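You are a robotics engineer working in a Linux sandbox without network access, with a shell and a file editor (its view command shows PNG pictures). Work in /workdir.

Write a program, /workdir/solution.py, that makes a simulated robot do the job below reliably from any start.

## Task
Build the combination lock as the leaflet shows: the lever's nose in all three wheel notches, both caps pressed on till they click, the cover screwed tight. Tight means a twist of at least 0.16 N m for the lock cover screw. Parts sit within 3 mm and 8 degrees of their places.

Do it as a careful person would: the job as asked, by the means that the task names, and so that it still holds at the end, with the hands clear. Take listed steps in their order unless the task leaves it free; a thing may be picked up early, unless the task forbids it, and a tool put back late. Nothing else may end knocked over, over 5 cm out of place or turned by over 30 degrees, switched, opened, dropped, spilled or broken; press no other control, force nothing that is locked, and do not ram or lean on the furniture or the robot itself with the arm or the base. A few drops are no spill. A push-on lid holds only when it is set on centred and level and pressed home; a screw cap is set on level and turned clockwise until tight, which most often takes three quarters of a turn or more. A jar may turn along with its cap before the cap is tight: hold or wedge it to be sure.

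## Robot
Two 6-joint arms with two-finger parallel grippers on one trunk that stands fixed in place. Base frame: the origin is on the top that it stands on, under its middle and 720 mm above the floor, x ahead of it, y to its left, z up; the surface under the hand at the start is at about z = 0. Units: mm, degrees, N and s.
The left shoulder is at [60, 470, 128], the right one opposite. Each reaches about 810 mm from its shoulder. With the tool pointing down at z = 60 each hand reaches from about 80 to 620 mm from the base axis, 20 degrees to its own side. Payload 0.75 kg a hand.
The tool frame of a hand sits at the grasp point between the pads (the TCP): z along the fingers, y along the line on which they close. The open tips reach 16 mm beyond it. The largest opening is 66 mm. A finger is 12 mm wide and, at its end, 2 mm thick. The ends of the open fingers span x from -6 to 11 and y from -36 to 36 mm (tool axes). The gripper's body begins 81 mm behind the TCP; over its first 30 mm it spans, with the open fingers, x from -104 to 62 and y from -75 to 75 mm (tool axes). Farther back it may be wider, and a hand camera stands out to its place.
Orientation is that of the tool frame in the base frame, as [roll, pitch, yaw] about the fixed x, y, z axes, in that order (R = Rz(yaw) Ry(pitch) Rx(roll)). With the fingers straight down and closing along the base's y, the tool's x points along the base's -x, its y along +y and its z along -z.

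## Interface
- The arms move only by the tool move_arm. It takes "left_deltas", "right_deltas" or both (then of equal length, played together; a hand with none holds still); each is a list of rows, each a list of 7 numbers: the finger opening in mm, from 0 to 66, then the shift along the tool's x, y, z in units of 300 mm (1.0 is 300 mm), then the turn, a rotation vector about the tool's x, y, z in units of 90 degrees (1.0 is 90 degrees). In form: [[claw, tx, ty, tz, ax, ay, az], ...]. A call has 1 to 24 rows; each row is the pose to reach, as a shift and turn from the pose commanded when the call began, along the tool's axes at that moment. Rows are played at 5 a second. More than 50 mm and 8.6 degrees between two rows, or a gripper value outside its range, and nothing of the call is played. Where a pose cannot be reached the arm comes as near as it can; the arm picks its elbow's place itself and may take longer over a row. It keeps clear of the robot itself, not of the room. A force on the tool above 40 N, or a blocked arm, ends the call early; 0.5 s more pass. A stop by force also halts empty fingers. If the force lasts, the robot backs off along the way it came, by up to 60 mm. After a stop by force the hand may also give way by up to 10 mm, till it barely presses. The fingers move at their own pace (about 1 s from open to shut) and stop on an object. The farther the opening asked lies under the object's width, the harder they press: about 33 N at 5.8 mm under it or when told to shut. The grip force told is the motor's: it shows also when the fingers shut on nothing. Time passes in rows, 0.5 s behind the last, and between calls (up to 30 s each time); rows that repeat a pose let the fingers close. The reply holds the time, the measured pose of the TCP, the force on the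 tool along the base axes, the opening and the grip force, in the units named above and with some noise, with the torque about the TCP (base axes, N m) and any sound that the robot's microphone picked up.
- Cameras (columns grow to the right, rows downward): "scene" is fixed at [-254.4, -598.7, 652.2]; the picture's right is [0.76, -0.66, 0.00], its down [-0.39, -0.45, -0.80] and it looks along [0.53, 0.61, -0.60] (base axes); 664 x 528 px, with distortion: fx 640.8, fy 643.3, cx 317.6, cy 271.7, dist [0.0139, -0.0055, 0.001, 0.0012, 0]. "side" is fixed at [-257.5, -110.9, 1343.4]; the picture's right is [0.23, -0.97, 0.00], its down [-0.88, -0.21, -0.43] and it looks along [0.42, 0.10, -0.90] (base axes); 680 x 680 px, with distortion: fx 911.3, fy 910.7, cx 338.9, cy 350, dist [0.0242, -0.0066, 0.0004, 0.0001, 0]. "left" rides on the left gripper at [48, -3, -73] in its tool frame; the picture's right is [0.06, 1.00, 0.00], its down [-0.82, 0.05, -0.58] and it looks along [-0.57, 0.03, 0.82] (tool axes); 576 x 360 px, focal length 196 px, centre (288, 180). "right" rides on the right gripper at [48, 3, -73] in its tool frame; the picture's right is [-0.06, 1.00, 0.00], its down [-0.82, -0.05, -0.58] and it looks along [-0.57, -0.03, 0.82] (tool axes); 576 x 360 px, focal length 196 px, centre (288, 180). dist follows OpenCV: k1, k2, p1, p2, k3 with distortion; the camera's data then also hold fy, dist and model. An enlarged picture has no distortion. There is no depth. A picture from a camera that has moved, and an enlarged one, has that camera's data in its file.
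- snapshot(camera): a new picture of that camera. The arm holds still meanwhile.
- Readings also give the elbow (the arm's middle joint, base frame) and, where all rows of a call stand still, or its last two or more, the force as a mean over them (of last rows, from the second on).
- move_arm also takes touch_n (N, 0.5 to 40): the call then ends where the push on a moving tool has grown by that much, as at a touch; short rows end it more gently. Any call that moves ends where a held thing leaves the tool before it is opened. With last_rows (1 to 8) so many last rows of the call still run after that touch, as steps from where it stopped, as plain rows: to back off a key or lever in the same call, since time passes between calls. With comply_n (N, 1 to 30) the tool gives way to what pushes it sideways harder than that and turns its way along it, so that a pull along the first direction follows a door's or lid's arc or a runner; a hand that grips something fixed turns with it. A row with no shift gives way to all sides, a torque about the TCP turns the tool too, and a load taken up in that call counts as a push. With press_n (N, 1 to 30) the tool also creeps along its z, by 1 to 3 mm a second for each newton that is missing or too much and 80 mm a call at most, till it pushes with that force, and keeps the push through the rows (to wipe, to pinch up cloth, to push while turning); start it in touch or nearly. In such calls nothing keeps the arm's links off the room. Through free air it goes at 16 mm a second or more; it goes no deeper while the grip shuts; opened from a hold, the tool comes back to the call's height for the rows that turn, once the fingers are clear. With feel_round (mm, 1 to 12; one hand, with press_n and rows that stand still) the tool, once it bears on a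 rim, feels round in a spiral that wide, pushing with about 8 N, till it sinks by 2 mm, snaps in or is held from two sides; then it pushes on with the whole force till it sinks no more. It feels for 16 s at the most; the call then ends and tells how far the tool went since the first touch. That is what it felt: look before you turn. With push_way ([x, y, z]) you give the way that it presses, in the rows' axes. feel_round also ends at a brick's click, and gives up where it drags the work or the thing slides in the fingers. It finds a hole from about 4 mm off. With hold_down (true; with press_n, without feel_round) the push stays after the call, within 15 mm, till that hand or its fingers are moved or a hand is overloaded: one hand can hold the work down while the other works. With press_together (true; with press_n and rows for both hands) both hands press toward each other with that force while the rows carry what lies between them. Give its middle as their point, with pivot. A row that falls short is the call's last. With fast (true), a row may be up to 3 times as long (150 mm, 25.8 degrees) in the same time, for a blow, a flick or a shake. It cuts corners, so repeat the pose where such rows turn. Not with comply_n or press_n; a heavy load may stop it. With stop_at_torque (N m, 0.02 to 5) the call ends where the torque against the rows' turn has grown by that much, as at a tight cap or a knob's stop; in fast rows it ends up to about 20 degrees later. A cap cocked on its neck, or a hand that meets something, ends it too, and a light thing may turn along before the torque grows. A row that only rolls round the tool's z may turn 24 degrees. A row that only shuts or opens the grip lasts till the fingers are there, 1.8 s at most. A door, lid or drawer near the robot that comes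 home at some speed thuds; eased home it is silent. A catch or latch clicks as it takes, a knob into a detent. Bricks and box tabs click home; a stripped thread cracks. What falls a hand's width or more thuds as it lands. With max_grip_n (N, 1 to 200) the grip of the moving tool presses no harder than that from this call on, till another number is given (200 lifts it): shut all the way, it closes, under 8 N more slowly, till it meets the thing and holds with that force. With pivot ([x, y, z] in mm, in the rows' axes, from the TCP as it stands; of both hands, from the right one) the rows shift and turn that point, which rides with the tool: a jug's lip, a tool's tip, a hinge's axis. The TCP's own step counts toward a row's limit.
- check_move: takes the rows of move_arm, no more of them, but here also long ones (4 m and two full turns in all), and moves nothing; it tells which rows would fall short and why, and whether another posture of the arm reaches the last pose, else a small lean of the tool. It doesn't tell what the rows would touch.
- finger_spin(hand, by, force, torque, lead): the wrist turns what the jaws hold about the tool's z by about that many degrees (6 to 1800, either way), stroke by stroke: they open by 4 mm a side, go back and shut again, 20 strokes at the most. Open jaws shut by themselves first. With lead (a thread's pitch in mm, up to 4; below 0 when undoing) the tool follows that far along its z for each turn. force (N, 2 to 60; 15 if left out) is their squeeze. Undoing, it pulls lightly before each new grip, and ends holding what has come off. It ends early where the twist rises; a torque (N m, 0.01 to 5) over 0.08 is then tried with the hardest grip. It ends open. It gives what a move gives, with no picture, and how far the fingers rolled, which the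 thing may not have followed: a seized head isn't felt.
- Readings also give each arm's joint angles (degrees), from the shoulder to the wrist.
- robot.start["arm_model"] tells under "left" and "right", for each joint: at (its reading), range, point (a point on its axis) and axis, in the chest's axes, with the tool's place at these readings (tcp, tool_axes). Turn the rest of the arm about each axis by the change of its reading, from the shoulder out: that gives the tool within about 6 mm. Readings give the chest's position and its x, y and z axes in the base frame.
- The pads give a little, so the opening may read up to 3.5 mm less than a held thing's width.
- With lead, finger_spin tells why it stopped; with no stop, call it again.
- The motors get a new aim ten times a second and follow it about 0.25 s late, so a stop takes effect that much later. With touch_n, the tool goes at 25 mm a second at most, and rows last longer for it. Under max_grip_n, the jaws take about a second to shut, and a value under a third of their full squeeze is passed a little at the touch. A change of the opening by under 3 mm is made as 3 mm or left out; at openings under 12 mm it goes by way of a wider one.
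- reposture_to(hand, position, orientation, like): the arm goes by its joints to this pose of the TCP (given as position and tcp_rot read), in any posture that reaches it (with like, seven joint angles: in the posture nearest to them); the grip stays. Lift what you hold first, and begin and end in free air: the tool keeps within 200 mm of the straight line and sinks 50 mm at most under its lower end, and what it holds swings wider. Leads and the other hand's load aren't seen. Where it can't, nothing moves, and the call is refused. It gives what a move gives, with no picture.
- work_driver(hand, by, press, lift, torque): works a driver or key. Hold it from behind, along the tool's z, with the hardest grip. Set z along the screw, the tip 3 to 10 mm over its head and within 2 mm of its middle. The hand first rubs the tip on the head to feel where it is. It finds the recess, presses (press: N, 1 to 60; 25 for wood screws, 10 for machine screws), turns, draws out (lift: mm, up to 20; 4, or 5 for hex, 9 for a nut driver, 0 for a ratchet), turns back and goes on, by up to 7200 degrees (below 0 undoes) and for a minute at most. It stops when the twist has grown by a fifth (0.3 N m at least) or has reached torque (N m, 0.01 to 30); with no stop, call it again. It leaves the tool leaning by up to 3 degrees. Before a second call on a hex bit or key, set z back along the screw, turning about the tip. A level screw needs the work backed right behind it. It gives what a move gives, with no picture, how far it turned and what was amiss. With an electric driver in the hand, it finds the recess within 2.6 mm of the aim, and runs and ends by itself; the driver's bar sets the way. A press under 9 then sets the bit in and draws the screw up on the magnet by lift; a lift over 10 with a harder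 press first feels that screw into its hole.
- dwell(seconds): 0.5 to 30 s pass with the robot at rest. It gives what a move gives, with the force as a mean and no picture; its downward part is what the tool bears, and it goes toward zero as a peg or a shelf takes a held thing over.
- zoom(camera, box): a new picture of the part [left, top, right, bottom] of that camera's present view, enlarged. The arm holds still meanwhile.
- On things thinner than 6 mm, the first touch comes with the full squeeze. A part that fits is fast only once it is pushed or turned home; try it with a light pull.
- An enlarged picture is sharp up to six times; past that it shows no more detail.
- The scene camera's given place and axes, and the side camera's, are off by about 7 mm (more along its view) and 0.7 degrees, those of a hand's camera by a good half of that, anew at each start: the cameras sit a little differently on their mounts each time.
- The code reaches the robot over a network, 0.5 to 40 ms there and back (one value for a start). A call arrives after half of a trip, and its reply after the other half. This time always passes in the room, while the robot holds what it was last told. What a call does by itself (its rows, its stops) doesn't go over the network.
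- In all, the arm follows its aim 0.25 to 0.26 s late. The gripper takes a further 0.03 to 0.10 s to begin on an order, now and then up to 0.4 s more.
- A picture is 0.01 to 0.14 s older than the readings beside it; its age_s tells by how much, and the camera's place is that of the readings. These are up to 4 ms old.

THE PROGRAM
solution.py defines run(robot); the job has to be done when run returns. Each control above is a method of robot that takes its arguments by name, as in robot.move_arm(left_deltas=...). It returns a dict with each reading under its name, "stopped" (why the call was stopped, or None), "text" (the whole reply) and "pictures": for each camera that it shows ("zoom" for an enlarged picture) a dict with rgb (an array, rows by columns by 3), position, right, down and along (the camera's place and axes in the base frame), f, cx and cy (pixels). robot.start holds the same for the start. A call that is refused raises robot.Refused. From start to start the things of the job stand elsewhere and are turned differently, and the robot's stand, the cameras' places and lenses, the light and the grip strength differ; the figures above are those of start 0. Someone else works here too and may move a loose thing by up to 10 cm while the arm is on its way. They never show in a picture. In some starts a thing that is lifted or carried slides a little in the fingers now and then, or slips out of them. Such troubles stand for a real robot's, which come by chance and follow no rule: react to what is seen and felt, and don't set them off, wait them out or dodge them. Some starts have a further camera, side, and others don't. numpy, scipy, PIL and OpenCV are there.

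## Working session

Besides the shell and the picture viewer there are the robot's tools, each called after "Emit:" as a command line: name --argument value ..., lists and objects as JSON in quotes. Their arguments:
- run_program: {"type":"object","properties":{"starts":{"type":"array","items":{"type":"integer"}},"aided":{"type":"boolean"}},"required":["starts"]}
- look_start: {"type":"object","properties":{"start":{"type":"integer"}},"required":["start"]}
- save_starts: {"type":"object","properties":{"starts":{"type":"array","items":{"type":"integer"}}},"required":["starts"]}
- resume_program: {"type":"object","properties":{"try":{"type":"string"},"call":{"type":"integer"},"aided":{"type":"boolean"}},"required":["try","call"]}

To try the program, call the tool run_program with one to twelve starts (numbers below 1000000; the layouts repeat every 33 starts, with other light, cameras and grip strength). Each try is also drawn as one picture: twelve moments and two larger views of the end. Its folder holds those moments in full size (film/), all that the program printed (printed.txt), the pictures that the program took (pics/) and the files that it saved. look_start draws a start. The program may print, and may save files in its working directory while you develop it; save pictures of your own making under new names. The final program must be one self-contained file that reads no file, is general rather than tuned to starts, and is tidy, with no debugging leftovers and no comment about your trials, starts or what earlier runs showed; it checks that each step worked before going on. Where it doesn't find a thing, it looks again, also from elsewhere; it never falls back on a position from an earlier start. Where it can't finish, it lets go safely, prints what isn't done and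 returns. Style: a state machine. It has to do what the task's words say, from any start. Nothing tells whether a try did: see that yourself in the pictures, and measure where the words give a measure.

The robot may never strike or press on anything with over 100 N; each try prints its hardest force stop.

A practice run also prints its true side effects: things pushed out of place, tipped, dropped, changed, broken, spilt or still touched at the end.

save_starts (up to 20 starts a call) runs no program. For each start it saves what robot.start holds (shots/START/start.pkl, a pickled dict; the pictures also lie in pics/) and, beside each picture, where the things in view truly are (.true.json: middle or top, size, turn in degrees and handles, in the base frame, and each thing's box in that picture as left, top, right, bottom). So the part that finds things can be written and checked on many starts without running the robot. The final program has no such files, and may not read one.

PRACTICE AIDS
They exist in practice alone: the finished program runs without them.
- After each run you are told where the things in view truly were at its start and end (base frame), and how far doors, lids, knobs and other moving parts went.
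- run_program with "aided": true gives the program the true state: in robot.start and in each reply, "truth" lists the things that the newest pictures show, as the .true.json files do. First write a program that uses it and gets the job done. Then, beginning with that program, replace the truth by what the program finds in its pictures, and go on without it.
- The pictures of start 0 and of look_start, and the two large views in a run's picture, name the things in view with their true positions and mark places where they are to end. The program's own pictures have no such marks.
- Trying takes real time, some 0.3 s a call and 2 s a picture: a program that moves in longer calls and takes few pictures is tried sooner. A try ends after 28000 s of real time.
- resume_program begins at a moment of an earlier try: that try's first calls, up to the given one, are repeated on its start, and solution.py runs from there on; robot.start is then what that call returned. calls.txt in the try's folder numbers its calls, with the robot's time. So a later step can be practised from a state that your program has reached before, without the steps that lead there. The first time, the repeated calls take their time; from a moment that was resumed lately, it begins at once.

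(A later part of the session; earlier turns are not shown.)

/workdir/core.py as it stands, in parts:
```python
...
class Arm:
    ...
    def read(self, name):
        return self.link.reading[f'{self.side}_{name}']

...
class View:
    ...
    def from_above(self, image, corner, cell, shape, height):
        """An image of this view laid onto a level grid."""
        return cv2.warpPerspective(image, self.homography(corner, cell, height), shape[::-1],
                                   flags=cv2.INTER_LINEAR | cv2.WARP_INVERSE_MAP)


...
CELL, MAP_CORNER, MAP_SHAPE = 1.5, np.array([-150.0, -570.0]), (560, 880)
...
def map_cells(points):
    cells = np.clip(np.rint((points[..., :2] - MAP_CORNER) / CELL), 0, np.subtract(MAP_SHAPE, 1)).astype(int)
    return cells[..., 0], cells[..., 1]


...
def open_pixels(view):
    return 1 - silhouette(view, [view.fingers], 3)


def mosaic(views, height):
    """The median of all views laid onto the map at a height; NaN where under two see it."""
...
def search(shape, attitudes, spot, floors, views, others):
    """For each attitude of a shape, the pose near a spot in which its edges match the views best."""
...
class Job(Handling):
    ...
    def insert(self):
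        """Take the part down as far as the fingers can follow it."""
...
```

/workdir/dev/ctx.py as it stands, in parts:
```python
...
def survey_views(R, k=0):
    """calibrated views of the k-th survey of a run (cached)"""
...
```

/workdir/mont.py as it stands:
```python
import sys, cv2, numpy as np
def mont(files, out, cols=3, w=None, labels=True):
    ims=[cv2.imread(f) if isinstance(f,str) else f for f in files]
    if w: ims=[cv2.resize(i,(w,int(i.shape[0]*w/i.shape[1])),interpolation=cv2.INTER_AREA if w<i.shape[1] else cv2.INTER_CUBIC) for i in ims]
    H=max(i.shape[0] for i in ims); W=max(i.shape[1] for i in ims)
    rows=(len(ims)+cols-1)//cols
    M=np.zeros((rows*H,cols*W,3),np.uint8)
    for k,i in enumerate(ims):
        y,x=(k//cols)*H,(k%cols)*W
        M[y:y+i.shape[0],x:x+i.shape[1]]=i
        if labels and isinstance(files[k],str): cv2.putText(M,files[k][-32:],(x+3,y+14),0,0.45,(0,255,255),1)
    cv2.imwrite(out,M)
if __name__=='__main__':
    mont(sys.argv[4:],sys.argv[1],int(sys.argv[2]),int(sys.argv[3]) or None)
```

```bash
cd /workdir; show() { awk -v a=$2 -v b=$3 '{n=substr($1,2)+0} n>=a && n<=b' runs/$1/notes.txt | grep -E "PLAN|HELD|push|PECK|fit.*SCREW|grip |>>" | cut -c1-165; }; echo 57; show 033_start57 484 507; echo 60; show 033_start60 430 458; cat > /tmp/d9.py <<'EOF'
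import sys; sys.path.insert(0,'/workdir')
from dev.ctx import *
out=[]
for run, a, b in (('033_start57',494,508),('033_start60',440,459)):
    R = Run(run); out += [R.files[i] for i in range(a,b) if R.L[i][0]=='zoom']
print(' '.join(out))
EOF
python3 mont.py /tmp/m.png 4 315 $(./py -W ignore /tmp/d9.py)
```

```text
57
[488]   fit 175 SCREW [-0.63 -0.22 -0.28 -0.   -0.03  0.44] score 0.66 n 154
[490]   grip 9.4 32.7 miss [ 0.76 -0.   -0.22]
[496]   fit 178 SCREW [-0.26  0.11  0.05  0.07  0.6   1.22] score 0.70 n 129
[496]   HELD [-0.43  0.06  0.08  0.07  0.6   1.22] [0.7]
[498]   push 7.0 0 [-0.36 -0.5   0.96] [1.9, -2.1, 4.3] 9.4
[498] == push_in screw 2 call 498 t 957.4 real 2173 cpu 196
[499]   push 4 0 [-0.35 -0.5   3.97] [2.4, -1.3, 7.8] 9.4
[500]   push 1 0 [-0.13 -0.9   6.88] [2.3, -0.8, 12.5] 9.4
[507]   fit 181 SCREW [-1.38 -0.08 -3.21 -0.85 -2.18 -0.02] score 0.43 n 79
[507]   fit 182 SCREW [-0.42 -0.28 -2.84  0.58 -0.76  0.01] score 0.17 n 129
[507]   fit 183 SCREW [-0.25 -0.07 -0.74  0.06 -0.28 -0.  ] score 0.17 n 129
60
[430]   push 0.0 0 [-0.59  0.31  2.1 ] [1.1, -1.0, -0.3] 26.8
[433] PLAN screw 1 right 10.1 final tilts [46, 30] [ 43.  28. 104. -65.  47. 113.] [56. 32. 73. 30. 80. 78.] pt [ 4.75  0.   13.6 ]
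[437]   fit 166 SCREW [ 0.64 -0.1  -0.19  0.02  0.04 -1.18] score 0.65 n 144
[439]   grip 9.5 33.5 miss [ 0.24  0.   -0.08]
[444]   fit 169 SCREW [ 0.15 -0.06  0.28  0.   -0.21  0.01] score 0.50 n 117
[444]   HELD [ 0.22 -0.06  0.27  0.   -0.21  0.01] [0.5]
[448]   push 7.0 0 [0.17 1.32 0.06] [0.7, 0.8, 3.9] 9.4
[448] == push_in screw 1 call 448 t 791.1 real 1797 cpu 166
[449]   push 4 0 [0.34 1.19 2.88] [4.6, 5.5, 10.5] 9.4
[450]   push 1 0 [0.33 1.18 5.88] [5.1, 3.8, 11.1] 9.4
[458]   fit 172 SCREW [-0.13  0.32 -1.76 -0.59 -0.02 -0.  ] score 0.37 n 98
[458]   fit 173 SCREW [ 0.1   0.11 -2.29 -0.26  0.35 -0.  ] score 0.28 n 130
[458]   fit 174 SCREW [ 0.37 -0.   -3.04  0.05  0.62 -0.01] score 0.20 n 130
```

View /tmp/m.png

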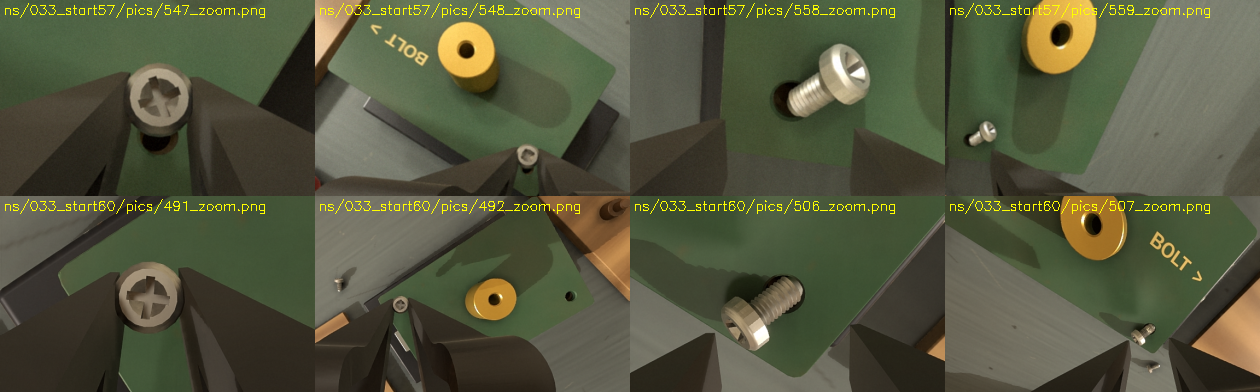

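```bash
cd /workdir; cat > /tmp/s2.py <<'EOF'
import re, glob, numpy as np
rows=[]
for d in sorted(glob.glob('runs/029_start*')+glob.glob('runs/03[1-9]_start*')):
    L = open(d+'/notes.txt').read().splitlines(); i=0
    for i,l in enumerate(L):
        if '== push_in' in l:
            P=[]; j=i+1
            while '==' not in L[j]:
                m = re.search(r'push (-?[\d.]+) \d \[(.*?)\] \[(.*?)\]', L[j])
                if m: P.append((float(m[1]), np.array(m[2].split(),float), np.array(eval(m[3]))))
                j+=1
            nxt = L[j].split()[2]
            s = next((x for x in L[j:] if 'SEATED' in x), '')
            m = re.search(r'\[([^\[\]]*)\] \[([^\[\]]*)\]$', s)
            plan = [x for x in L[:i] if 'PLAN screw' in x][-1]
            tilt = re.search(r'tilts \[(.*?)\]', plan)[1]
            pre = [x for x in L[:i] if ' push ' in x][-1]; m0 = re.search(r'push (-?[\d.]+) \d \[(.*?)\]', pre)
            h0 = float(m0[1]) + float(m0[2].split()[2])
            rows.append((P[-1][0]+P[-1][1][2], d[5:], nxt, round(h0,1), [round(p[0]+p[1][2],1) for p in P], P[-1][1][:2], P[-1][2], tilt, np.array(m[1].split(),float)[2:5] if m else None, max(eval(m[2])) if m else None))
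rows.sort(key=lambda r:r[0])
print(len(rows), np.percentile([r[0] for r in rows],[0,10,25,50,75,90,100]).round(1))
for r in rows[:4]+rows[-30:]: print(*[str(x).replace('np.float64','') for x in r[1:]])
EOF
python3 /tmp/s2.py | cut -c1-170
```

```text
82 [4.8 5.8 6.3 6.9 7.8 8.8 9.5]
029_start7 run_down 7.5 [(5.2), (5.0), (4.8)] [0.63 0.22] [-1.8 -2.6 15.8] 46, 30 [ 5.25  0.45 -0.4 ] 0.72
032_start61 run_down 7.4 [(5.2), (5.1), (5.0)] [0.63 0.31] [ 3.7  3.1 12.1] 51, 25 [ 2.61 -0.65  0.71] 0.75
032_start47 run_down 8.1 [(5.5), (5.4), (5.2)] [ 1.32 -0.12] [-0.5 -3.2 14.9] 51, 25 [ 4.39 -0.03 -0.47] 0.69
029_start19 run_down 9.1 [(7.2), (5.4), (5.3)] [-0.42  1.08] [1.  0.6 9.7] 46, 30 [ 8.08 -0.06 -1.52] 0.64
033_start34 run_down 7.2 [(7.2), (7.1)] [-0.42  0.29] [ 1.   1.  13.4] 41, 35 [ 7.4  -1.16 -0.66] 0.67
032_start61 run_down 7.3 [(7.2), (7.1)] [-0.58 -1.51] [ 0.9  1.6 11.1] 41, 35 [ 3.68 -0.31 -1.  ] 0.68
032_start46 run_down 8.4 [(7.3), (7.1)] [-0.15 -1.02] [ 3.6 -1.4 11.1] 41, 35 [ 5.8  -0.43  0.33] 0.69
031_start25 run_down 7.7 [(7.2), (7.2)] [0.49 1.08] [ 4.   4.1 11. ] 46, 30 [ 5.01 -0.96 -0.79] 0.76
032_start36 run_down 9.7 [(7.3), (7.2)] [ 0.58 -1.48] [ 0.2  2.3 11.1] 41, 35 [ 6.   -0.04 -0.63] 0.68
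032_start51 run_down 8.0 [(7.3), (7.2)] [0.19 0.34] [-0.8  4.7 11.1] 46, 30 [4.59 0.36 0.23] 0.69
031_start29 run_down 7.5 [(7.4), (7.3)] [0.24 0.38] [ 4.2  0.4 12.7] 41, 35 [ 6.41 -0.73  0.63] 0.69
029_start9 run_down 7.8 [(7.4), (7.4)] [-0.33  0.71] [-0.2  2.   7.7] 46, 30 [4.98 0.51 0.85] 0.7
032_start51 run_down 8.0 [(7.8), (7.7)] [ 0.96 -0.53] [ 3.1  1.4 11.7] 46, 30 [ 2.31 -1.28  0.54] 0.71
033_start41 run_down 9.1 [(7.9), (7.8)] [0.59 0.04] [3.3 4.6 9.7] 46, 30 [ 5.31 -0.75 -0.08] 0.74
033_start57 run_down 8.0 [(8.0), (7.9)] [0.8 0.5] [ 2.   1.3 11.4] 46, 30 [5.71 0.56 0.44] 0.76
033_start52 run_down 8.1 [(8.0), (7.9)] [1.72 0.23] [-0.5 -5.8 12.8] 41, 35 [ 4.56 -1.88 -1.17] 0.64
033_start57 run_down 8.0 [(8.0), (7.9)] [-0.13 -0.9 ] [ 2.3 -0.8 12.5] 41, 35 [-3.21 -1.8  -1.5 ] 0.43
033_start52 run_down 8.2 [(7.9), (7.9)] [ 0.97 -0.49] [ 1.9 -1.1 11.2] 46, 30 [ 4.42 -0.92  1.03] 0.74
032_start54 run_down 8.7 [(8.2), (8.0)] [-1.93  0.57] [-1.6  2.9 12.2] 46, 30 [5.58 0.6  0.49] 0.76
031_start31 run_down 9.1 [(8.6), (8.0)] [-0.93  0.65] [-1.   1.3 10.5] 46, 30 [5.28 0.77 0.98] 0.76
029_start10 run_down 8.3 [(8.3), (8.2)] [0.08 0.08] [ 2.3  2.6 11.7] 46, 30 [ 6.98 -0.54 -0.79] 0.71
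033_start41 run_down 8.8 [(8.2), (8.2)] [2.57 0.64] [-1.6 -0.9  8.4] 46, 30 [4.95 0.64 0.16] 0.73
029_start5 run_down 8.8 [(8.7), (8.2)] [1.36 1.1 ] [ 3.8  2.1 13.8] 51, 25 [ 5.42 -0.29  0.53] 0.72
031_start24 run_down 9.3 [(8.4), (8.3)] [-0.8  -0.89] [ 4.5 -2.6 13.7] 41, 35 [ 5.66 -0.53 -1.77] 0.65
032_start48 run_down 8.6 [(8.6), (8.4)] [-0.67 -0.74] [ 2.6 -1.  10.7] 36, 40 [ 6.21 -0.39 -1.15] 0.7
033_start37 peck 8.9 [(8.8), (8.8)] [1.17 1.47] [0.6 3.2 9.1] 36, 40 [ 5.8  -1.38 -0.09] 0.72
033_start37 peck 9.0 [(8.9)] [1.17 1.37] [0.4 1.  4.7] 36, 40 [ 5.8  -1.38 -0.09] 0.72
033_start37 peck 8.9 [(9.0)] [ 1.35 -0.18] [ -2.5 -11.    2.8] 36, 40 [ 5.8  -1.38 -0.09] 0.72
033_start37 peck 9.1 [(9.0)] [0.43 1.56] [1.7 6.  3. ] 36, 40 [ 5.8  -1.38 -0.09] 0.72
031_start31 peck 9.2 [(9.1)] [-0.26 -0.04] [-2.4 -3.5  6.1] 46, 30 [5.28 0.77 0.98] 0.76
033_start37 peck 9.2 [(9.1)] [1.22 1.91] [2.  8.2 5.1] 36, 40 [ 5.8  -1.38 -0.09] 0.72
033_start37 peck 9.1 [(9.1)] [1.69 0.88] [0.2 2.7 6.2] 36, 40 [ 5.8  -1.38 -0.09] 0.72
029_start5 run_down 9.7 [(9.3)] [-0.88  1.67] [ 2.1  2.7 10.1] 46, 30 [ 1.98 -0.61  0.07] 0.29
033_start53 peck 9.5 [(9.5)] [0.58 0.75] [-0.9  1.9  7.4] 46, 30 [5.07 1.17 0.94] 0.77
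```

```bash
cd /workdir; grep -h "FOUND screw 2" runs/033_start53/notes.txt | sed -E 's/(\([^)]*\), ){6}(\([^)]*\), )*/&/' | cut -c1-260; cat > /tmp/d10.py <<'EOF'
import sys; sys.path.insert(0,'/workdir')
from dev.ctx import *
R = Run('033_start49')
job, views = survey_views(R, 1)
m = mosaic(views, 5)
cnt = sum(v.from_above(open_pixels(v), MAP_CORNER, CELL, MAP_SHAPE, 5) for v in views)
print('views at x=-90..30 (rows) y=-350..400')
for x in (-90,-60,-30,0,30): print(x, [int(cnt[map_cells(np.array([x,y]))]) for y in range(-350,401,50)])
im = np.clip(np.nan_to_num(m)[..., ::-1]*1.5,0,255).astype('uint8')
o = R.job(R.states[-1]).bench.obstacles
im2 = im.copy(); im2[o>0] = im2[o>0]//2 + (0,0,100)
cv2.imwrite('/tmp/m.png', np.vstack([im[::-1, ::-1], im2[::-1, ::-1][280:]]))
EOF
./py -W ignore /tmp/d10.py
```

```text
[95] FOUND screw 2 [(248, -283, 0.23, 0.41), (532, -358, 0.21, 0.0), (14, -106, 0.2, 0.0), (263, -307, 0.2, 0.0), (528, -351, 0.19, 0.0), (237, -100, 0.17, 0.02), (365, -196, 0.17, 0.14), (235, 213, 0.16, 0.2), (289, -255, 0.16, 0.0), (383, -159, 0.15, 0.0)] [
[279] FOUND screw 2 [(248, -282, 0.33, 0.41), (245, -282, 0.16, 0.41), (287, -256, 0.16, 0.0), (239, -359, 0.13, 0.12), (248, -208, 0.13, 0.0), (5, -119, 0.12, 0.0), (316, 205, 0.12, 0.02), (327, -72, 0.11, 0.21), (221, -204, 0.11, 0.2), (517, 127, 0.11, 0.0)]
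[751] FOUND screw 2 [(218, -307, 0.3, 0.42), (287, -257, 0.21, 0.0), (365, -195, 0.18, 0.06), (206, 388, 0.14, 0.02), (328, 268, 0.13, 0.01), (316, 412, 0.12, 0.0), (532, -362, 0.11, 0.0), (210, 428, 0.11, 0.01), (360, -203, 0.1, 0.03), (163, 308, 0.09, 0.01)]
[751] FOUND screw 2 [(593, -151, 0.59, 0.0), (551, -206, 0.53, 0.0), (281, -19, 0.51, 0.56)] [289.5  -21.64  29.22  58.55  59.05 -74.95]
[857] FOUND screw 2 [(218, -308, 0.25, 0.42), (287, -255, 0.17, 0.0), (365, -196, 0.15, 0.06), (288, -103, 0.13, 0.05), (314, 409, 0.11, 0.0), (327, 269, 0.11, 0.01), (206, 386, 0.11, 0.03), (8, -110, 0.11, 0.0), (210, 427, 0.1, 0.01), (361, -204, 0.1, 0.06)] 
[857] FOUND screw 2 [(251, -5, 0.52, 0.32), (283, -25, 0.45, 0.46)] [291.14 -13.94  28.96 -59.99  58.15  76.79]
views at x=-90..30 (rows) y=-350..400
-90 [1, 1, 1, 0, 0, 0, 0, 1, 0, 0, 0, 1, 1, 1, 3, 4]
-60 [1, 2, 1, 1, 1, 0, 0, 2, 2, 0, 0, 3, 2, 2, 3, 4]
-30 [3, 3, 2, 1, 3, 3, 1, 3, 3, 2, 2, 3, 2, 4, 4, 3]
0 [3, 3, 2, 1, 4, 6, 6, 4, 5, 4, 3, 6, 5, 4, 4, 3]
30 [2, 3, 3, 2, 6, 7, 7, 4, 6, 8, 7, 7, 6, 5, 4, 4]
```

View /tmp/m.png

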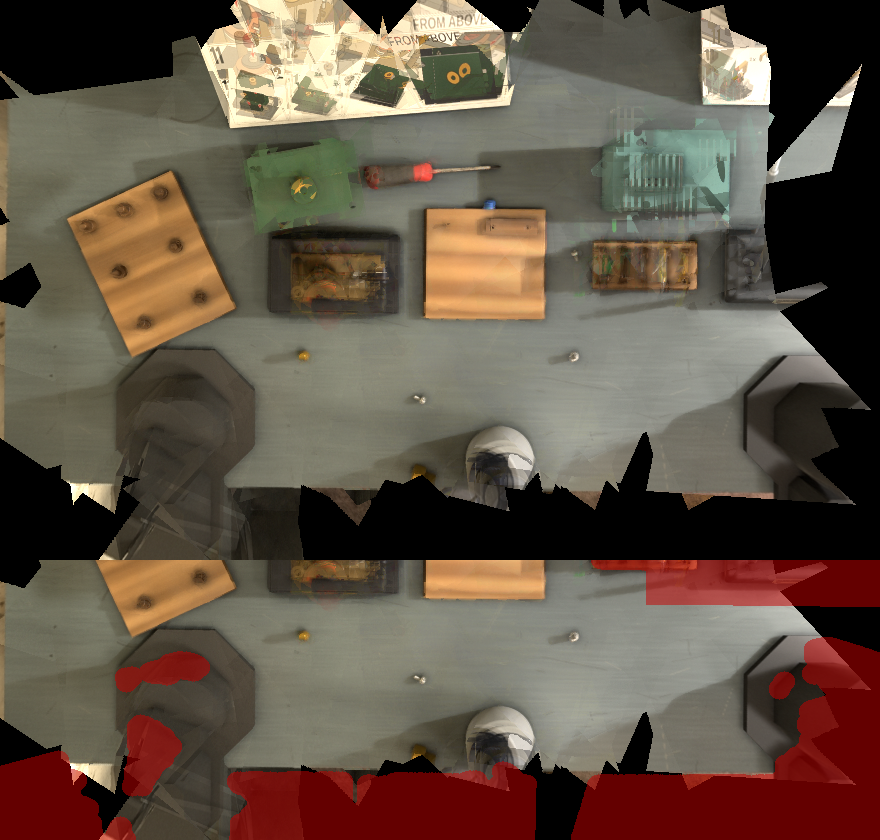

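```bash
cd /workdir; wc -l src/*; cat src/70_bench.py
```

```text
    26 src/00_head.py
    67 src/10_geometry.py
   200 src/20_arm.py
   177 src/30_camera.py
   240 src/40_shape.py
   192 src/50_parts.py
   244 src/60_space.py
   414 src/70_bench.py
   239 src/75_handling.py
   480 src/80_job.py
  2279 total
# ---------------------------------------------------------------- the survey of the bench

SURVEY_ROWS = {'left': (80, 230, 380, 540), 'right': (-40, -180, -310)}
SURVEY_COLUMNS = (90, 270, 450), (130, 340, 490)
SURVEY_BOX = np.array([0.25, 0, 0.75, 0.5])     # the part of the picture above the fingers
BENCH_LOW, BENCH_HIGH = (-0.11, -0.16, -0.75), (0.13, 0.16, 0.5)
HOLLOW_KINDS, PEGGED_KINDS = (post_cap, lever_cap, plunger), (wheel, spacer, disc)
LEANS = [rot(Z, way) @ rot(Y, lean) @ rot(Z, -way)
         for lean, step in ((18, 60), (36, 36)) for way in range(0, 360, step)]
PEG_SHOULDER, BACK_ROW, REACH, TALLEST, WALL = 18.0, 440, 600, 104.0, 1000.0


def survey_postures(arm, lap):
    """Joints from which a hand's camera sees the bench from many sides; each lap gives other ones."""
    rows, last = SURVEY_ROWS[arm.side], arm.inverse(parking(arm))
    spots = [(x, y) for columns, order in zip(SURVEY_COLUMNS, (rows, rows[::-1]))
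             for row, y in enumerate(order) for x in columns[::1 - 2 * (row % 2)]]
    for k, spot in enumerate(spots, 31 * lap):
        tools, way, slant = camera_poses(arm, spot, 320)
        joints = np.nan_to_num(arm.inverse(tools), nan=999)
        hand = apply(tools, hand_points(WIDE_OPEN)[::3])
        elbow_swing = arm.frames(np.linspace(last, joints, 9))[0][..., Y, 3].max(0)
        safe = (np.all((joints > JOINT_LOW) & (joints < JOINT_HIGH), -1) & (elbow_swing < 492)
                & np.all((hand > (20, -600, 140)) & (hand < (560, 490, 600)), (1, 2))
                & (norm(tools[:, :2, 3], axis=1) > 175) & (norm(hand[..., :2], axis=-1).min(1) > 70))
        cost = (abs(joints[:, 5] - 130 * np.sin(0.9 * k)) / 30 + abs(wrap(way - 137.5 * k)) / 60
                + abs(slant - (24 if k % 3 else 10)) / 10)
        if safe.any():
            last = joints[np.argmin(np.where(safe, cost, np.inf))]
            yield last


def parking(arm):
    return shift(380, -370 * arm.sign, 230) @ rot(Z, 25 * arm.sign) @ DOWN


def silhouette(view, things, grow):
    """The pixels that (shape, pose) pairs cover."""
    mask = np.zeros(view.size[::-1], np.uint8)
    for shape, pose in things:
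        for solid in shape.solids:
            pixels, depth = view.project(apply(pose, solid))
            if depth.min() > 10:
                cv2.fillConvexPoly(mask, cv2.convexHull(np.rint(pixels).astype(np.int32)), 1)
    return cv2.dilate(mask, np.ones((2 * grow + 1, 2 * grow + 1)))


def open_pixels(view):
    return 1 - silhouette(view, [view.fingers], 3)


def mosaic(views, height):
    """The median of all views laid onto the map at a height; NaN where under two see it."""
    layers = np.full((*MAP_SHAPE, 3, len(views)), 255, np.uint8)
    count = np.zeros(MAP_SHAPE, int)
    for k, view in enumerate(views):
        laid = view.from_above(np.dstack([view.rgb, 255 * open_pixels(view)]), MAP_CORNER, CELL, MAP_SHAPE, height)
        seen = laid[..., 3] == 255
        layers[seen, :, k] = laid[seen, :3]
        count += seen
    layers.sort(kind='stable')
    middle = [np.take_along_axis(layers, index[..., None, None], 3)[..., 0] for index in ((count - 1) // 2, count // 2)]
    return np.where(count[..., None] >= 2, np.mean(middle, 0, np.float32), np.nan)


def tint(rgb, white):
    red, green, blue = np.moveaxis(np.log((rgb + 4) / (white + 4), dtype=np.float32), -1, 0)
    return np.stack([red - green, blue - green, green], -1)


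def like_bench(tints):
    return np.all((tints > BENCH_LOW) & (tints < BENCH_HIGH), -1)


def bar(reach, turn):
    ends = np.rint(reach * (1 + np.outer((-1, 1), rot(Z, turn)[:2, X]))).astype(int).tolist()
    return cv2.line(np.zeros((2 * reach + 1, 2 * reach + 1), np.uint8), *ends, 1)


@lru_cache(maxsize=48)
def edge_maps(view, level):
    """The strength of edges in a picture, 0 to 255, for eight directions of their normal."""
    right, down = (cv2.Sobel(log_picture(view, level), -1, *order, scale=0.25) for order in ((1, 0), (0, 1)))
    turns = rot(Z, 22.5 * np.arange(8))[:, :2, X].tolist()
    return np.array([255 * edge_strength(cos * right + sin * down, cos * down - sin * right)
                     for cos, sin in turns], np.uint8)


def best_views(views, point, others, count):
    """The nearest views that show a point."""
    def shows(view):
        return view.inside(view.project(point)[0], 6) and not any(
            shape.hides(apply(inv(pose), [point]), apply(inv(pose), view.eye), 0)[0]
            for shape, pose in [*others, view.fingers])
    return sorted(filter(shows, views), key=lambda view: norm(view.eye - point) / view.focal)[:count]


def search(shape, attitudes, spot, floors, views, others):
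    """For each attitude of a shape, the pose near a spot in which its edges match the views best."""
    span, trials = shape.grain * np.arange(-6, 7), []
    for levels, attitude in product(np.split(floors, np.flatnonzero(np.diff((floors + 1) // 22)) + 1), attitudes):
        offsets, pose = np.transpose(grid(span, span, levels - levels.mean())), shift(*spot, levels.mean()) @ attitude
        middle, total, count = apply(pose, shape.middle), np.zeros(len(offsets)), 0
        for view in views:
            _, pixels, normals, scale = seen_edges(shape, pose, view, others)
            if len(pixels) > 6:
                level = int(np.clip(np.log2(shape.grain * scale.mean()), 0, 4))
                maps, few = edge_maps(view, level), slice(None, None, len(pixels) // 80 + 1)
                moved = pixels[few, None] + view.project(middle + offsets)[0] - view.project(middle)[0]
                column, row = np.clip(np.rint(moved / 2 ** level), 0, np.array(maps.shape[:0:-1]) - 1).astype(int).T
                total += maps[np.rint(heading(normals[few]) / 22.5).astype(int) % 8, row, column].sum(1) / 255
                count += len(moved)
        trials.append(Fit(shift(*offsets[total.argmax()]) @ pose, total.max() / (count + 20), count))
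    trials.sort(key=lambda trial: -trial.score)
    starts = []
    for trial in trials:
        if trial.score > max(0.8 * trials[0].score, 0.2) and len(starts) < 4 and all(
                norm(pose_step(inv(pose) @ trial.pose) / [8, 8, 8, 20, 20, 20]) > 1 for pose in starts):
            starts.append(trial.pose)
    return starts


def merit(part, found, views, others, white):
    """The score of a fit, lessened if what it covers has another hue than the part."""
    shape = part.shape
    if not found.score or shape.radius > 60:
        return found.score
    points = apply(found.pose, shape.middle + 0.75 * (shape.skin - shape.middle))
    colours = [sample(view.rgb, view.project(points)[0])
               for view in best_views(views, apply(found.pose, shape.middle), others, 7) or views]
    hue = np.median(tint(np.vstack(colours).astype(np.float32), white), 0)[:2]
    note('    hue', part.name, hue, round(found.score, 2)) if len(views) < 4 else None #dev
    return found.score * np.exp(-(max(norm(hue - part.colour[:2]) - 0.2, 0) / 0.12) ** 2)


def lettering(pose, views):
    """How much of the cover's yellow lettering shows where it should be."""
    points = apply(pose, np.transpose(grid(range(28, 50), range(8, 16), [62])))
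    colours = [sample(log_picture(view, 0), view.project(points)[0]) for view in views
               if view.inside(view.project(points)[0]).all()]
    return np.median([np.std(colour[:, 0] - colour[:, 1]) for colour in colours] or [0])


def hollowness(shape, pose, views, others):
    """Above zero if a part's bore shows where it should be, below zero if it shows at the other end."""
    around = np.c_[rot(Z, np.arange(0, 360, 30))[:, :2, X], np.zeros(12)]
    votes = [0.0]
    for view, (height, sign) in product(views, ((-0.6, 1), (2 * shape.middle[Z] + 0.6, -1))):
        centre = apply(pose, (0, 0, height))
        facing = -sign * pose[:3, Z] @ unit(view.eye - centre)
        if facing > 0.3 and best_views([view], centre, others, 1):
            bore, rim = (np.median(sample(log_picture(view, 0), view.project(
                apply(pose, share * shape.breadth * around + (0, 0, height)))[0]).max(-1)) for share in (0.12, 0.39))
            votes.append(sign * facing * (rim - bore - 0.35))
    return sum(votes)


def find_notch(pose, view, others):
    """A wheel's pose, turned to where its notch shows best."""
    def clarity(turned):
        _, pixels, normals, scale = seen_edges(NOTCH, turned, view, others)
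        return find_edges(view, pixels, normals, np.hypot(0.6 * scale, 0.8))[1].mean() if len(pixels) > 12 else 0

    turned = max(pose @ rot(Z, np.arange(0, 360, 3)), key=clarity)
    return turned if clarity(turned) > 1.25 * clarity(pose) > 0 else pose


def examine(kind, spot, floor, views, others, leans=()):
    """The best pose of a thing near a spot, on a floor given as a height map.

    Where the floor is uneven the thing may lean; `leans` are the turns from which that is tried anywhere.
    """
    shape = kind.shape
    under, around = (np.unique(floor[map_cells(spot + np.transpose(grid(span, span)))]) - 0.3
                     for span in ((-8, 8), shape.radius * np.linspace(-1, 1, 7)))
    if kind in PEGGED_KINDS and under.max() > 0:
        under = np.union1d(under, PEG_SHOULDER - 0.3)
    middle = np.r_[spot, under.max() + apply(kind.rests[0], shape.middle)[Z] + 2]
    others = [(other, pose) for other, pose in others
              if norm(apply(pose, other.middle) - middle) < other.radius + shape.radius + 40]
    views = best_views(views, middle, others, 7)

    def refine(pose, reach, tilt=0.1, lift=0.7):
        found = fit(shape, pose, views, (reach, reach, lift, tilt, tilt, 8), reach, others=others)
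        return found if found.seen > 60 else Fit(pose)

    def best(fits):
        return max(fits, key=lambda found: found.score, default=Fit(None))

    attitudes = kind.attitudes(min(15, 120 * shape.grain / shape.radius))
    found = best(refine(pose, 1.2 * shape.grain) for pose in search(shape, attitudes, spot, under, views, others))
    if len(views) < 2 or not (found.score or leans):
        return Fit(None)
    if len(around) > 1 and found.score < 0.65 or leans and found.score < 0.45:
        attitudes = [kind.grounded(lean @ attitude) for lean in leans for attitude in attitudes]
        starts = search(shape, attitudes, spot, np.arange(around[0], under[-1] + 6, 4), views, others)
        if found.score:
            starts.insert(0, found.pose)
        leaning = best(refine(refine(pose, 3.5, 12, 4).pose, 2.0, 8, 3) for pose in starts)
        if leaning.score > found.score + 0.05:
            found = leaning
    if found.score and kind is cover:
        return refine(max((found.pose, found.pose @ rot(Z, 180)), key=lambda pose: lettering(pose, views)), 3)
    on_end = found.score and kind in HOLLOW_KINDS and abs(found.pose[Z, Z]) > 0.9
    if on_end and hollowness(shape, found.pose, views, others) < 0:
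        return refine(found.pose @ shape.flip, 1.0)
    return found


class Survey:
    """Pictures of the whole bench, and what can be found in them."""

    def __init__(self, views):
        self.views, self.examined, self.mosaics = views, {}, {}
        near = mosaic(views, 5)[map_cells(np.transpose(grid(range(30, 480, 6), range(-250, 450, 6))))]
        hues = tint(near, np.ones(3))[:, :2]
        self.white = np.median(near[norm(hues - np.nanmedian(hues, 0), axis=1) < 0.1], 0)

    def tints(self, height):
        """The map's colours at a height; zero where they are not known."""
        if height not in self.mosaics:
            self.mosaics[height] = np.nan_to_num(tint(mosaic(self.views, height), self.white))
        return self.mosaics[height]

    def verdicts(self, view, known):
        """For each pixel, as three masks, whether it shows the bench top, a known thing or something else."""
        colour = tint(cv2.GaussianBlur(view.rgb, (0, 0), 1.5).astype(np.float32), self.white)
        bench = cv2.erode(like_bench(colour).astype(np.uint8), np.ones((3, 3)))
        thing = silhouette(view, known, 2)
        return np.dstack([bench & ~thing, thing, ~bench & ~thing]) & open_pixels(view)[..., None]

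    def votes(self, masks, level):
        laid = [view.from_above(mask, MAP_CORNER, CELL, MAP_SHAPE, level) for view, mask in zip(self.views, masks)]
        return np.moveaxis(sum(laid), -1, 0)

    @cached_property
    def leaflet(self):
        """A height map of the leaflet, which leans back from its white lower margin."""
        white = np.clip(self.tints(5)[..., 2], 0, 0.8) * (norm(self.tints(5)[..., :2], axis=-1) < 0.2)
        x, y, turn = grid(range(BACK_ROW, 620, 4), range(-200, 500, 15), np.arange(-9, 10, 1.5))
        poses, margin = shift(x, y) @ rot(Z, turn), np.transpose(grid([4], range(-210, 211, 14), [0]))
        on, before = (white[map_cells(apply(poses, margin - (back, 0, 0)))].mean(1) for back in (0, 9))
        return draw_solids([(LEAFLET, poses[np.argmax(2 * on - before)])])

    def obstacles(self, known):
        """A height map of what stands on the bench besides the known things: all that no view sees through.

        The bench's left edge is taken for a wall.
        """
        masks = [self.verdicts(view, known) for view in self.views]
        bench, thing, other = self.votes(masks, 0)
        labels = ndimage.label(reshaped((bench + thing > 0) & (other <= 2 * bench), cv2.MORPH_OPEN, 4, 4))[0]
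        taken = (labels != np.bincount(labels[labels > 0]).argmax()) & (footprints(known, 6) == 0)
        solid = reshaped(taken, cv2.MORPH_OPEN, 32, 32)
        for view, mask in zip(self.views, masks):
            mask[..., 0] &= cv2.warpPerspective(1 - solid, view.homography(MAP_CORNER, CELL, 0), view.size)
        height = np.full(MAP_SHAPE, TALLEST, np.float32)
        for level in (90, 75, 62, 50, 35, 20):
            bench, _, other = self.votes(masks, level)
            height[(reshaped((bench >= 2) | (bench > other), cv2.MORPH_OPEN, 8, 8) > 0) & (height > level)] = level
        height = np.where(self.leaflet > 0, self.leaflet, solid * cv2.dilate(solid * height, np.ones((9, 9))))
        (near, far), (left, _) = map_cells(np.array([[220, 420], [BACK_ROW, 420]]))
        height[:, left + int(np.median(np.c_[solid[near:far, left:], np.ones(far - near)].argmax(1))):] = WALL
        return height

    def blobs(self, part, heights, taken, known):
        """Spots where a patch of the part's colour and size has plain or known surroundings, and how clear each is."""
        half, reach, response = part.shape.breadth / 2 / CELL, int(1.2 * part.shape.radius / CELL) + 4, 0
        for height in heights:
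            unlike = np.minimum(50 * norm((self.tints(height) - part.colour) * (3, 3, 1), axis=-1) + 10, 255)
            unlike = cv2.GaussianBlur(unlike.astype(np.float32), (0, 0), 0.3 * half)
            around = [cv2.morphologyEx(unlike, cv2.MORPH_CLOSE, bar(reach, turn)) for turn in range(0, 180, 30)]
            response = np.maximum(response, 1 - unlike / np.min(around, 0))
        plain = (like_bench(self.tints(5)) & self.tints(5).any(-1) | known).astype(np.float32)
        narrow, wide = 2 * reach + 1, 2 * reach + 21
        inner, outer = (cv2.boxFilter(plain, -1, (size, size), normalize=False) for size in (narrow, wide))
        response = response * ((outer - inner) / (wide ** 2 - narrow ** 2)) ** 2
        peaks = np.argwhere((response == ndimage.maximum_filter(response, int(2 * half))) & (response > 0.04) & ~taken)
        for peak in sorted(map(tuple, peaks), key=lambda peak: -response[peak]):
            if not taken[peak]:
                labels = ndimage.label(response >= 0.5 * response[peak])[0]
                blob = labels == labels[peak]
                taken = taken | blob
                yield MAP_CORNER + CELL * np.argwhere(blob).mean(0), response[peak]

    def find(self, part, floors, others, barred=0, heights=(5, 15, 24)):
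        """Look for a part on the bench or on `floors`; sets its pose, if one fits, and adds to its leads."""
        floor = draw_solids(floors)
        beside = [(shape, pose) for shape, pose in others if not any(pose is place for _, place in floors)]
        taken = footprints([robot_body(), *beside], 3) + barred > 0
        taken[:map_cells(np.zeros(2))[X]] = taken[map_cells(np.full(2, REACH))[X]:] = True
        known = (footprints(others + floors, 10) > 0) | (part.shape.radius > 50)
        best, leads = 0.22, []
        self.log = [] #dev
        blobs = self.blobs(part, (60,) if part.kind is cover else heights, taken, known)
        for rank, (spot, clarity) in enumerate(islice(blobs, 30 if part.shape.radius < 20 else 10)):
            key = part.kind, *np.rint(spot), len(floors)
            if key not in self.examined:
                self.examined[key] = examine(part.kind, spot, floor, self.views, others)
            found = self.examined[key]
            score = merit(part, found, self.views, others, self.white)
            self.log.append((spot, clarity, score, found.pose)) #dev
            leads.append((score + clarity, spot))
            if score > best and not taken[map_cells(apply(found.pose, part.shape.middle))]:
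                best, part.pose = score, found.pose
            if best > (0.42 if part.kind is screw else 0.5) - 0.12 * (rank > 8):
                break
        part.leads += [spot for promise, spot in sorted(leads, key=lambda lead: -lead[0])[:4] if promise > 0.3]
        note('FOUND', part.name, [(*s.round().astype(int).tolist(), round(float(l), 2), round(float(c), 2)) for s, l, c, p in self.log], None if part.pose is None else pose_step(part.pose)) #dev


class Bench:
    """What is known of the things on the bench."""

    def __init__(self):
        self.lock, self.driver = Part('lock base', base, BRONZE), Part('screwdriver', driver, RED)
        self.board, self.tray = Part('board', board, WOOD), Part('tray', tray, WOOD)
        self.parts, self.pegs = leaflet(), []
        self.obstacles = np.zeros(MAP_SHAPE, np.float32)
        self.white = None   # the colour of the bench top

    @property
    def floors(self):
        return placed([self.board, self.tray]) + self.pegs

    @property
    def assembly(self):
        return placed([self.lock, *(part for part in self.parts if part.fitted)])

    @property
    def loose(self):
        return [part for part in (self.driver, *self.parts) if not part.fitted]

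    def others(self, but=None):
        return self.assembly + placed([part for part in self.loose if part is not but])

    def space(self, but=None, trim=0):
        """The room for moving one part; near it the generous outline of obstacles can be trimmed."""
        obstacles = self.obstacles
        if trim:
            trimmed = cv2.erode(obstacles, np.ones((int(2 * trim / CELL) | 1,) * 2))
            obstacles = np.where(footprints(placed([but]), 110), trimmed, obstacles)
        return Space(obstacles, self.floors + self.others(but))

    def place_lock(self, pose):
        self.lock.pose = pose
        for part in self.parts:
            if part.fitted:
                part.pose = pose @ part.seat

    def confirm(self, thing, views, least=0.42):
        """Keep a thing's pose, corrected, only if the views show it there."""
        if thing.pose is not None:
            others = self.others(thing)
            views = best_views(views, thing.middle, [], 8)
            found = fit(thing.shape, thing.pose, views, (3, 3, 0.7, 0.1, 0.1, 2), 3, others=others)
            thing.pose = found.pose if merit(thing, found, views, others, self.white) > least else None

    def take_stock(self, survey, wanted=None):
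        """Find all things, the broadest first, and map what else stands about.

        Once the work has begun and a part is `wanted`, strays are also sought on top of other things.
        """
        self.white = survey.white
        self.confirm(self.lock, survey.views, 0.3)
        if self.lock.pose is None:
            survey.find(self.lock, [], [], survey.leaflet)
        if self.lock.pose is None:
            raise Trouble('the lock base is not to be seen')
        self.place_lock(self.lock.pose)
        for thing in self.board, self.tray, *self.loose:
            self.confirm(thing, survey.views, 0.5 if thing.shape.radius < 20 else 0.42)
            thing.leads = []
        for floor in self.board, self.tray:
            if floor.pose is None:
                survey.find(floor, [], self.assembly + self.floors, survey.leaflet)

        def missing():
            return sorted((part for part in self.loose if part.pose is None), key=lambda part: -part.shape.breadth)

        for part in missing():
            if part.shape.breadth > 30:
                survey.find(part, self.floors, self.others(), survey.leaflet)
        self.obstacles = np.maximum(survey.obstacles(self.floors + self.others()),
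                                    draw_solids([(NEIGHBOURS, self.lock.pose)]))
        for part in missing():
            if part.shape.breadth <= 30:
                survey.find(part, self.floors, self.others(), self.obstacles)
        if wanted:
            self.confirm(wanted, survey.views)
        for part in missing() if wanted else ():
            twins = placed([twin for twin in self.loose if (twin.kind, twin.colour) == (part.kind, part.colour)])
            barred = survey.leaflet + footprints(twins, 3)
            survey.find(part, self.floors + self.others(), self.others(), barred, (28, 45, 90))
        self.pegs = self.pegs or [(PEG, shift(*part.middle[:2])) for part in self.loose
                                  if part.kind in PEGGED_KINDS and part.pose is not None]

    def identify(self, part, spot, views):
        """Tell from near views whether a part lies at a spot, and how."""
        for other in self.loose:
            if other.pose is not None and norm(other.middle[:2] - spot) < 12:
                other.leads.insert(0, other.middle[:2])
                self.confirm(other, views, 1 if (other.kind, other.colour) == (part.kind, part.colour) else 0.42)
        others = self.others()
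        found = examine(part.kind, spot, draw_solids(self.floors + others), views, others, LEANS)
        note('CLOSER', part.name, spot.round(), len(views), round(found.score, 2), found.pose is not None and pose_step(found.pose)) #dev
        if merit(part, found, views, others, self.white) > 0.42:
            part.pose = found.pose
            self.obstacles[footprints(placed([part]), part.shape.breadth / 5) > 0] = 0
        return part.pose is not None


def placed(things):
    return [(thing.shape, thing.pose) for thing in things if thing.pose is not None]
```

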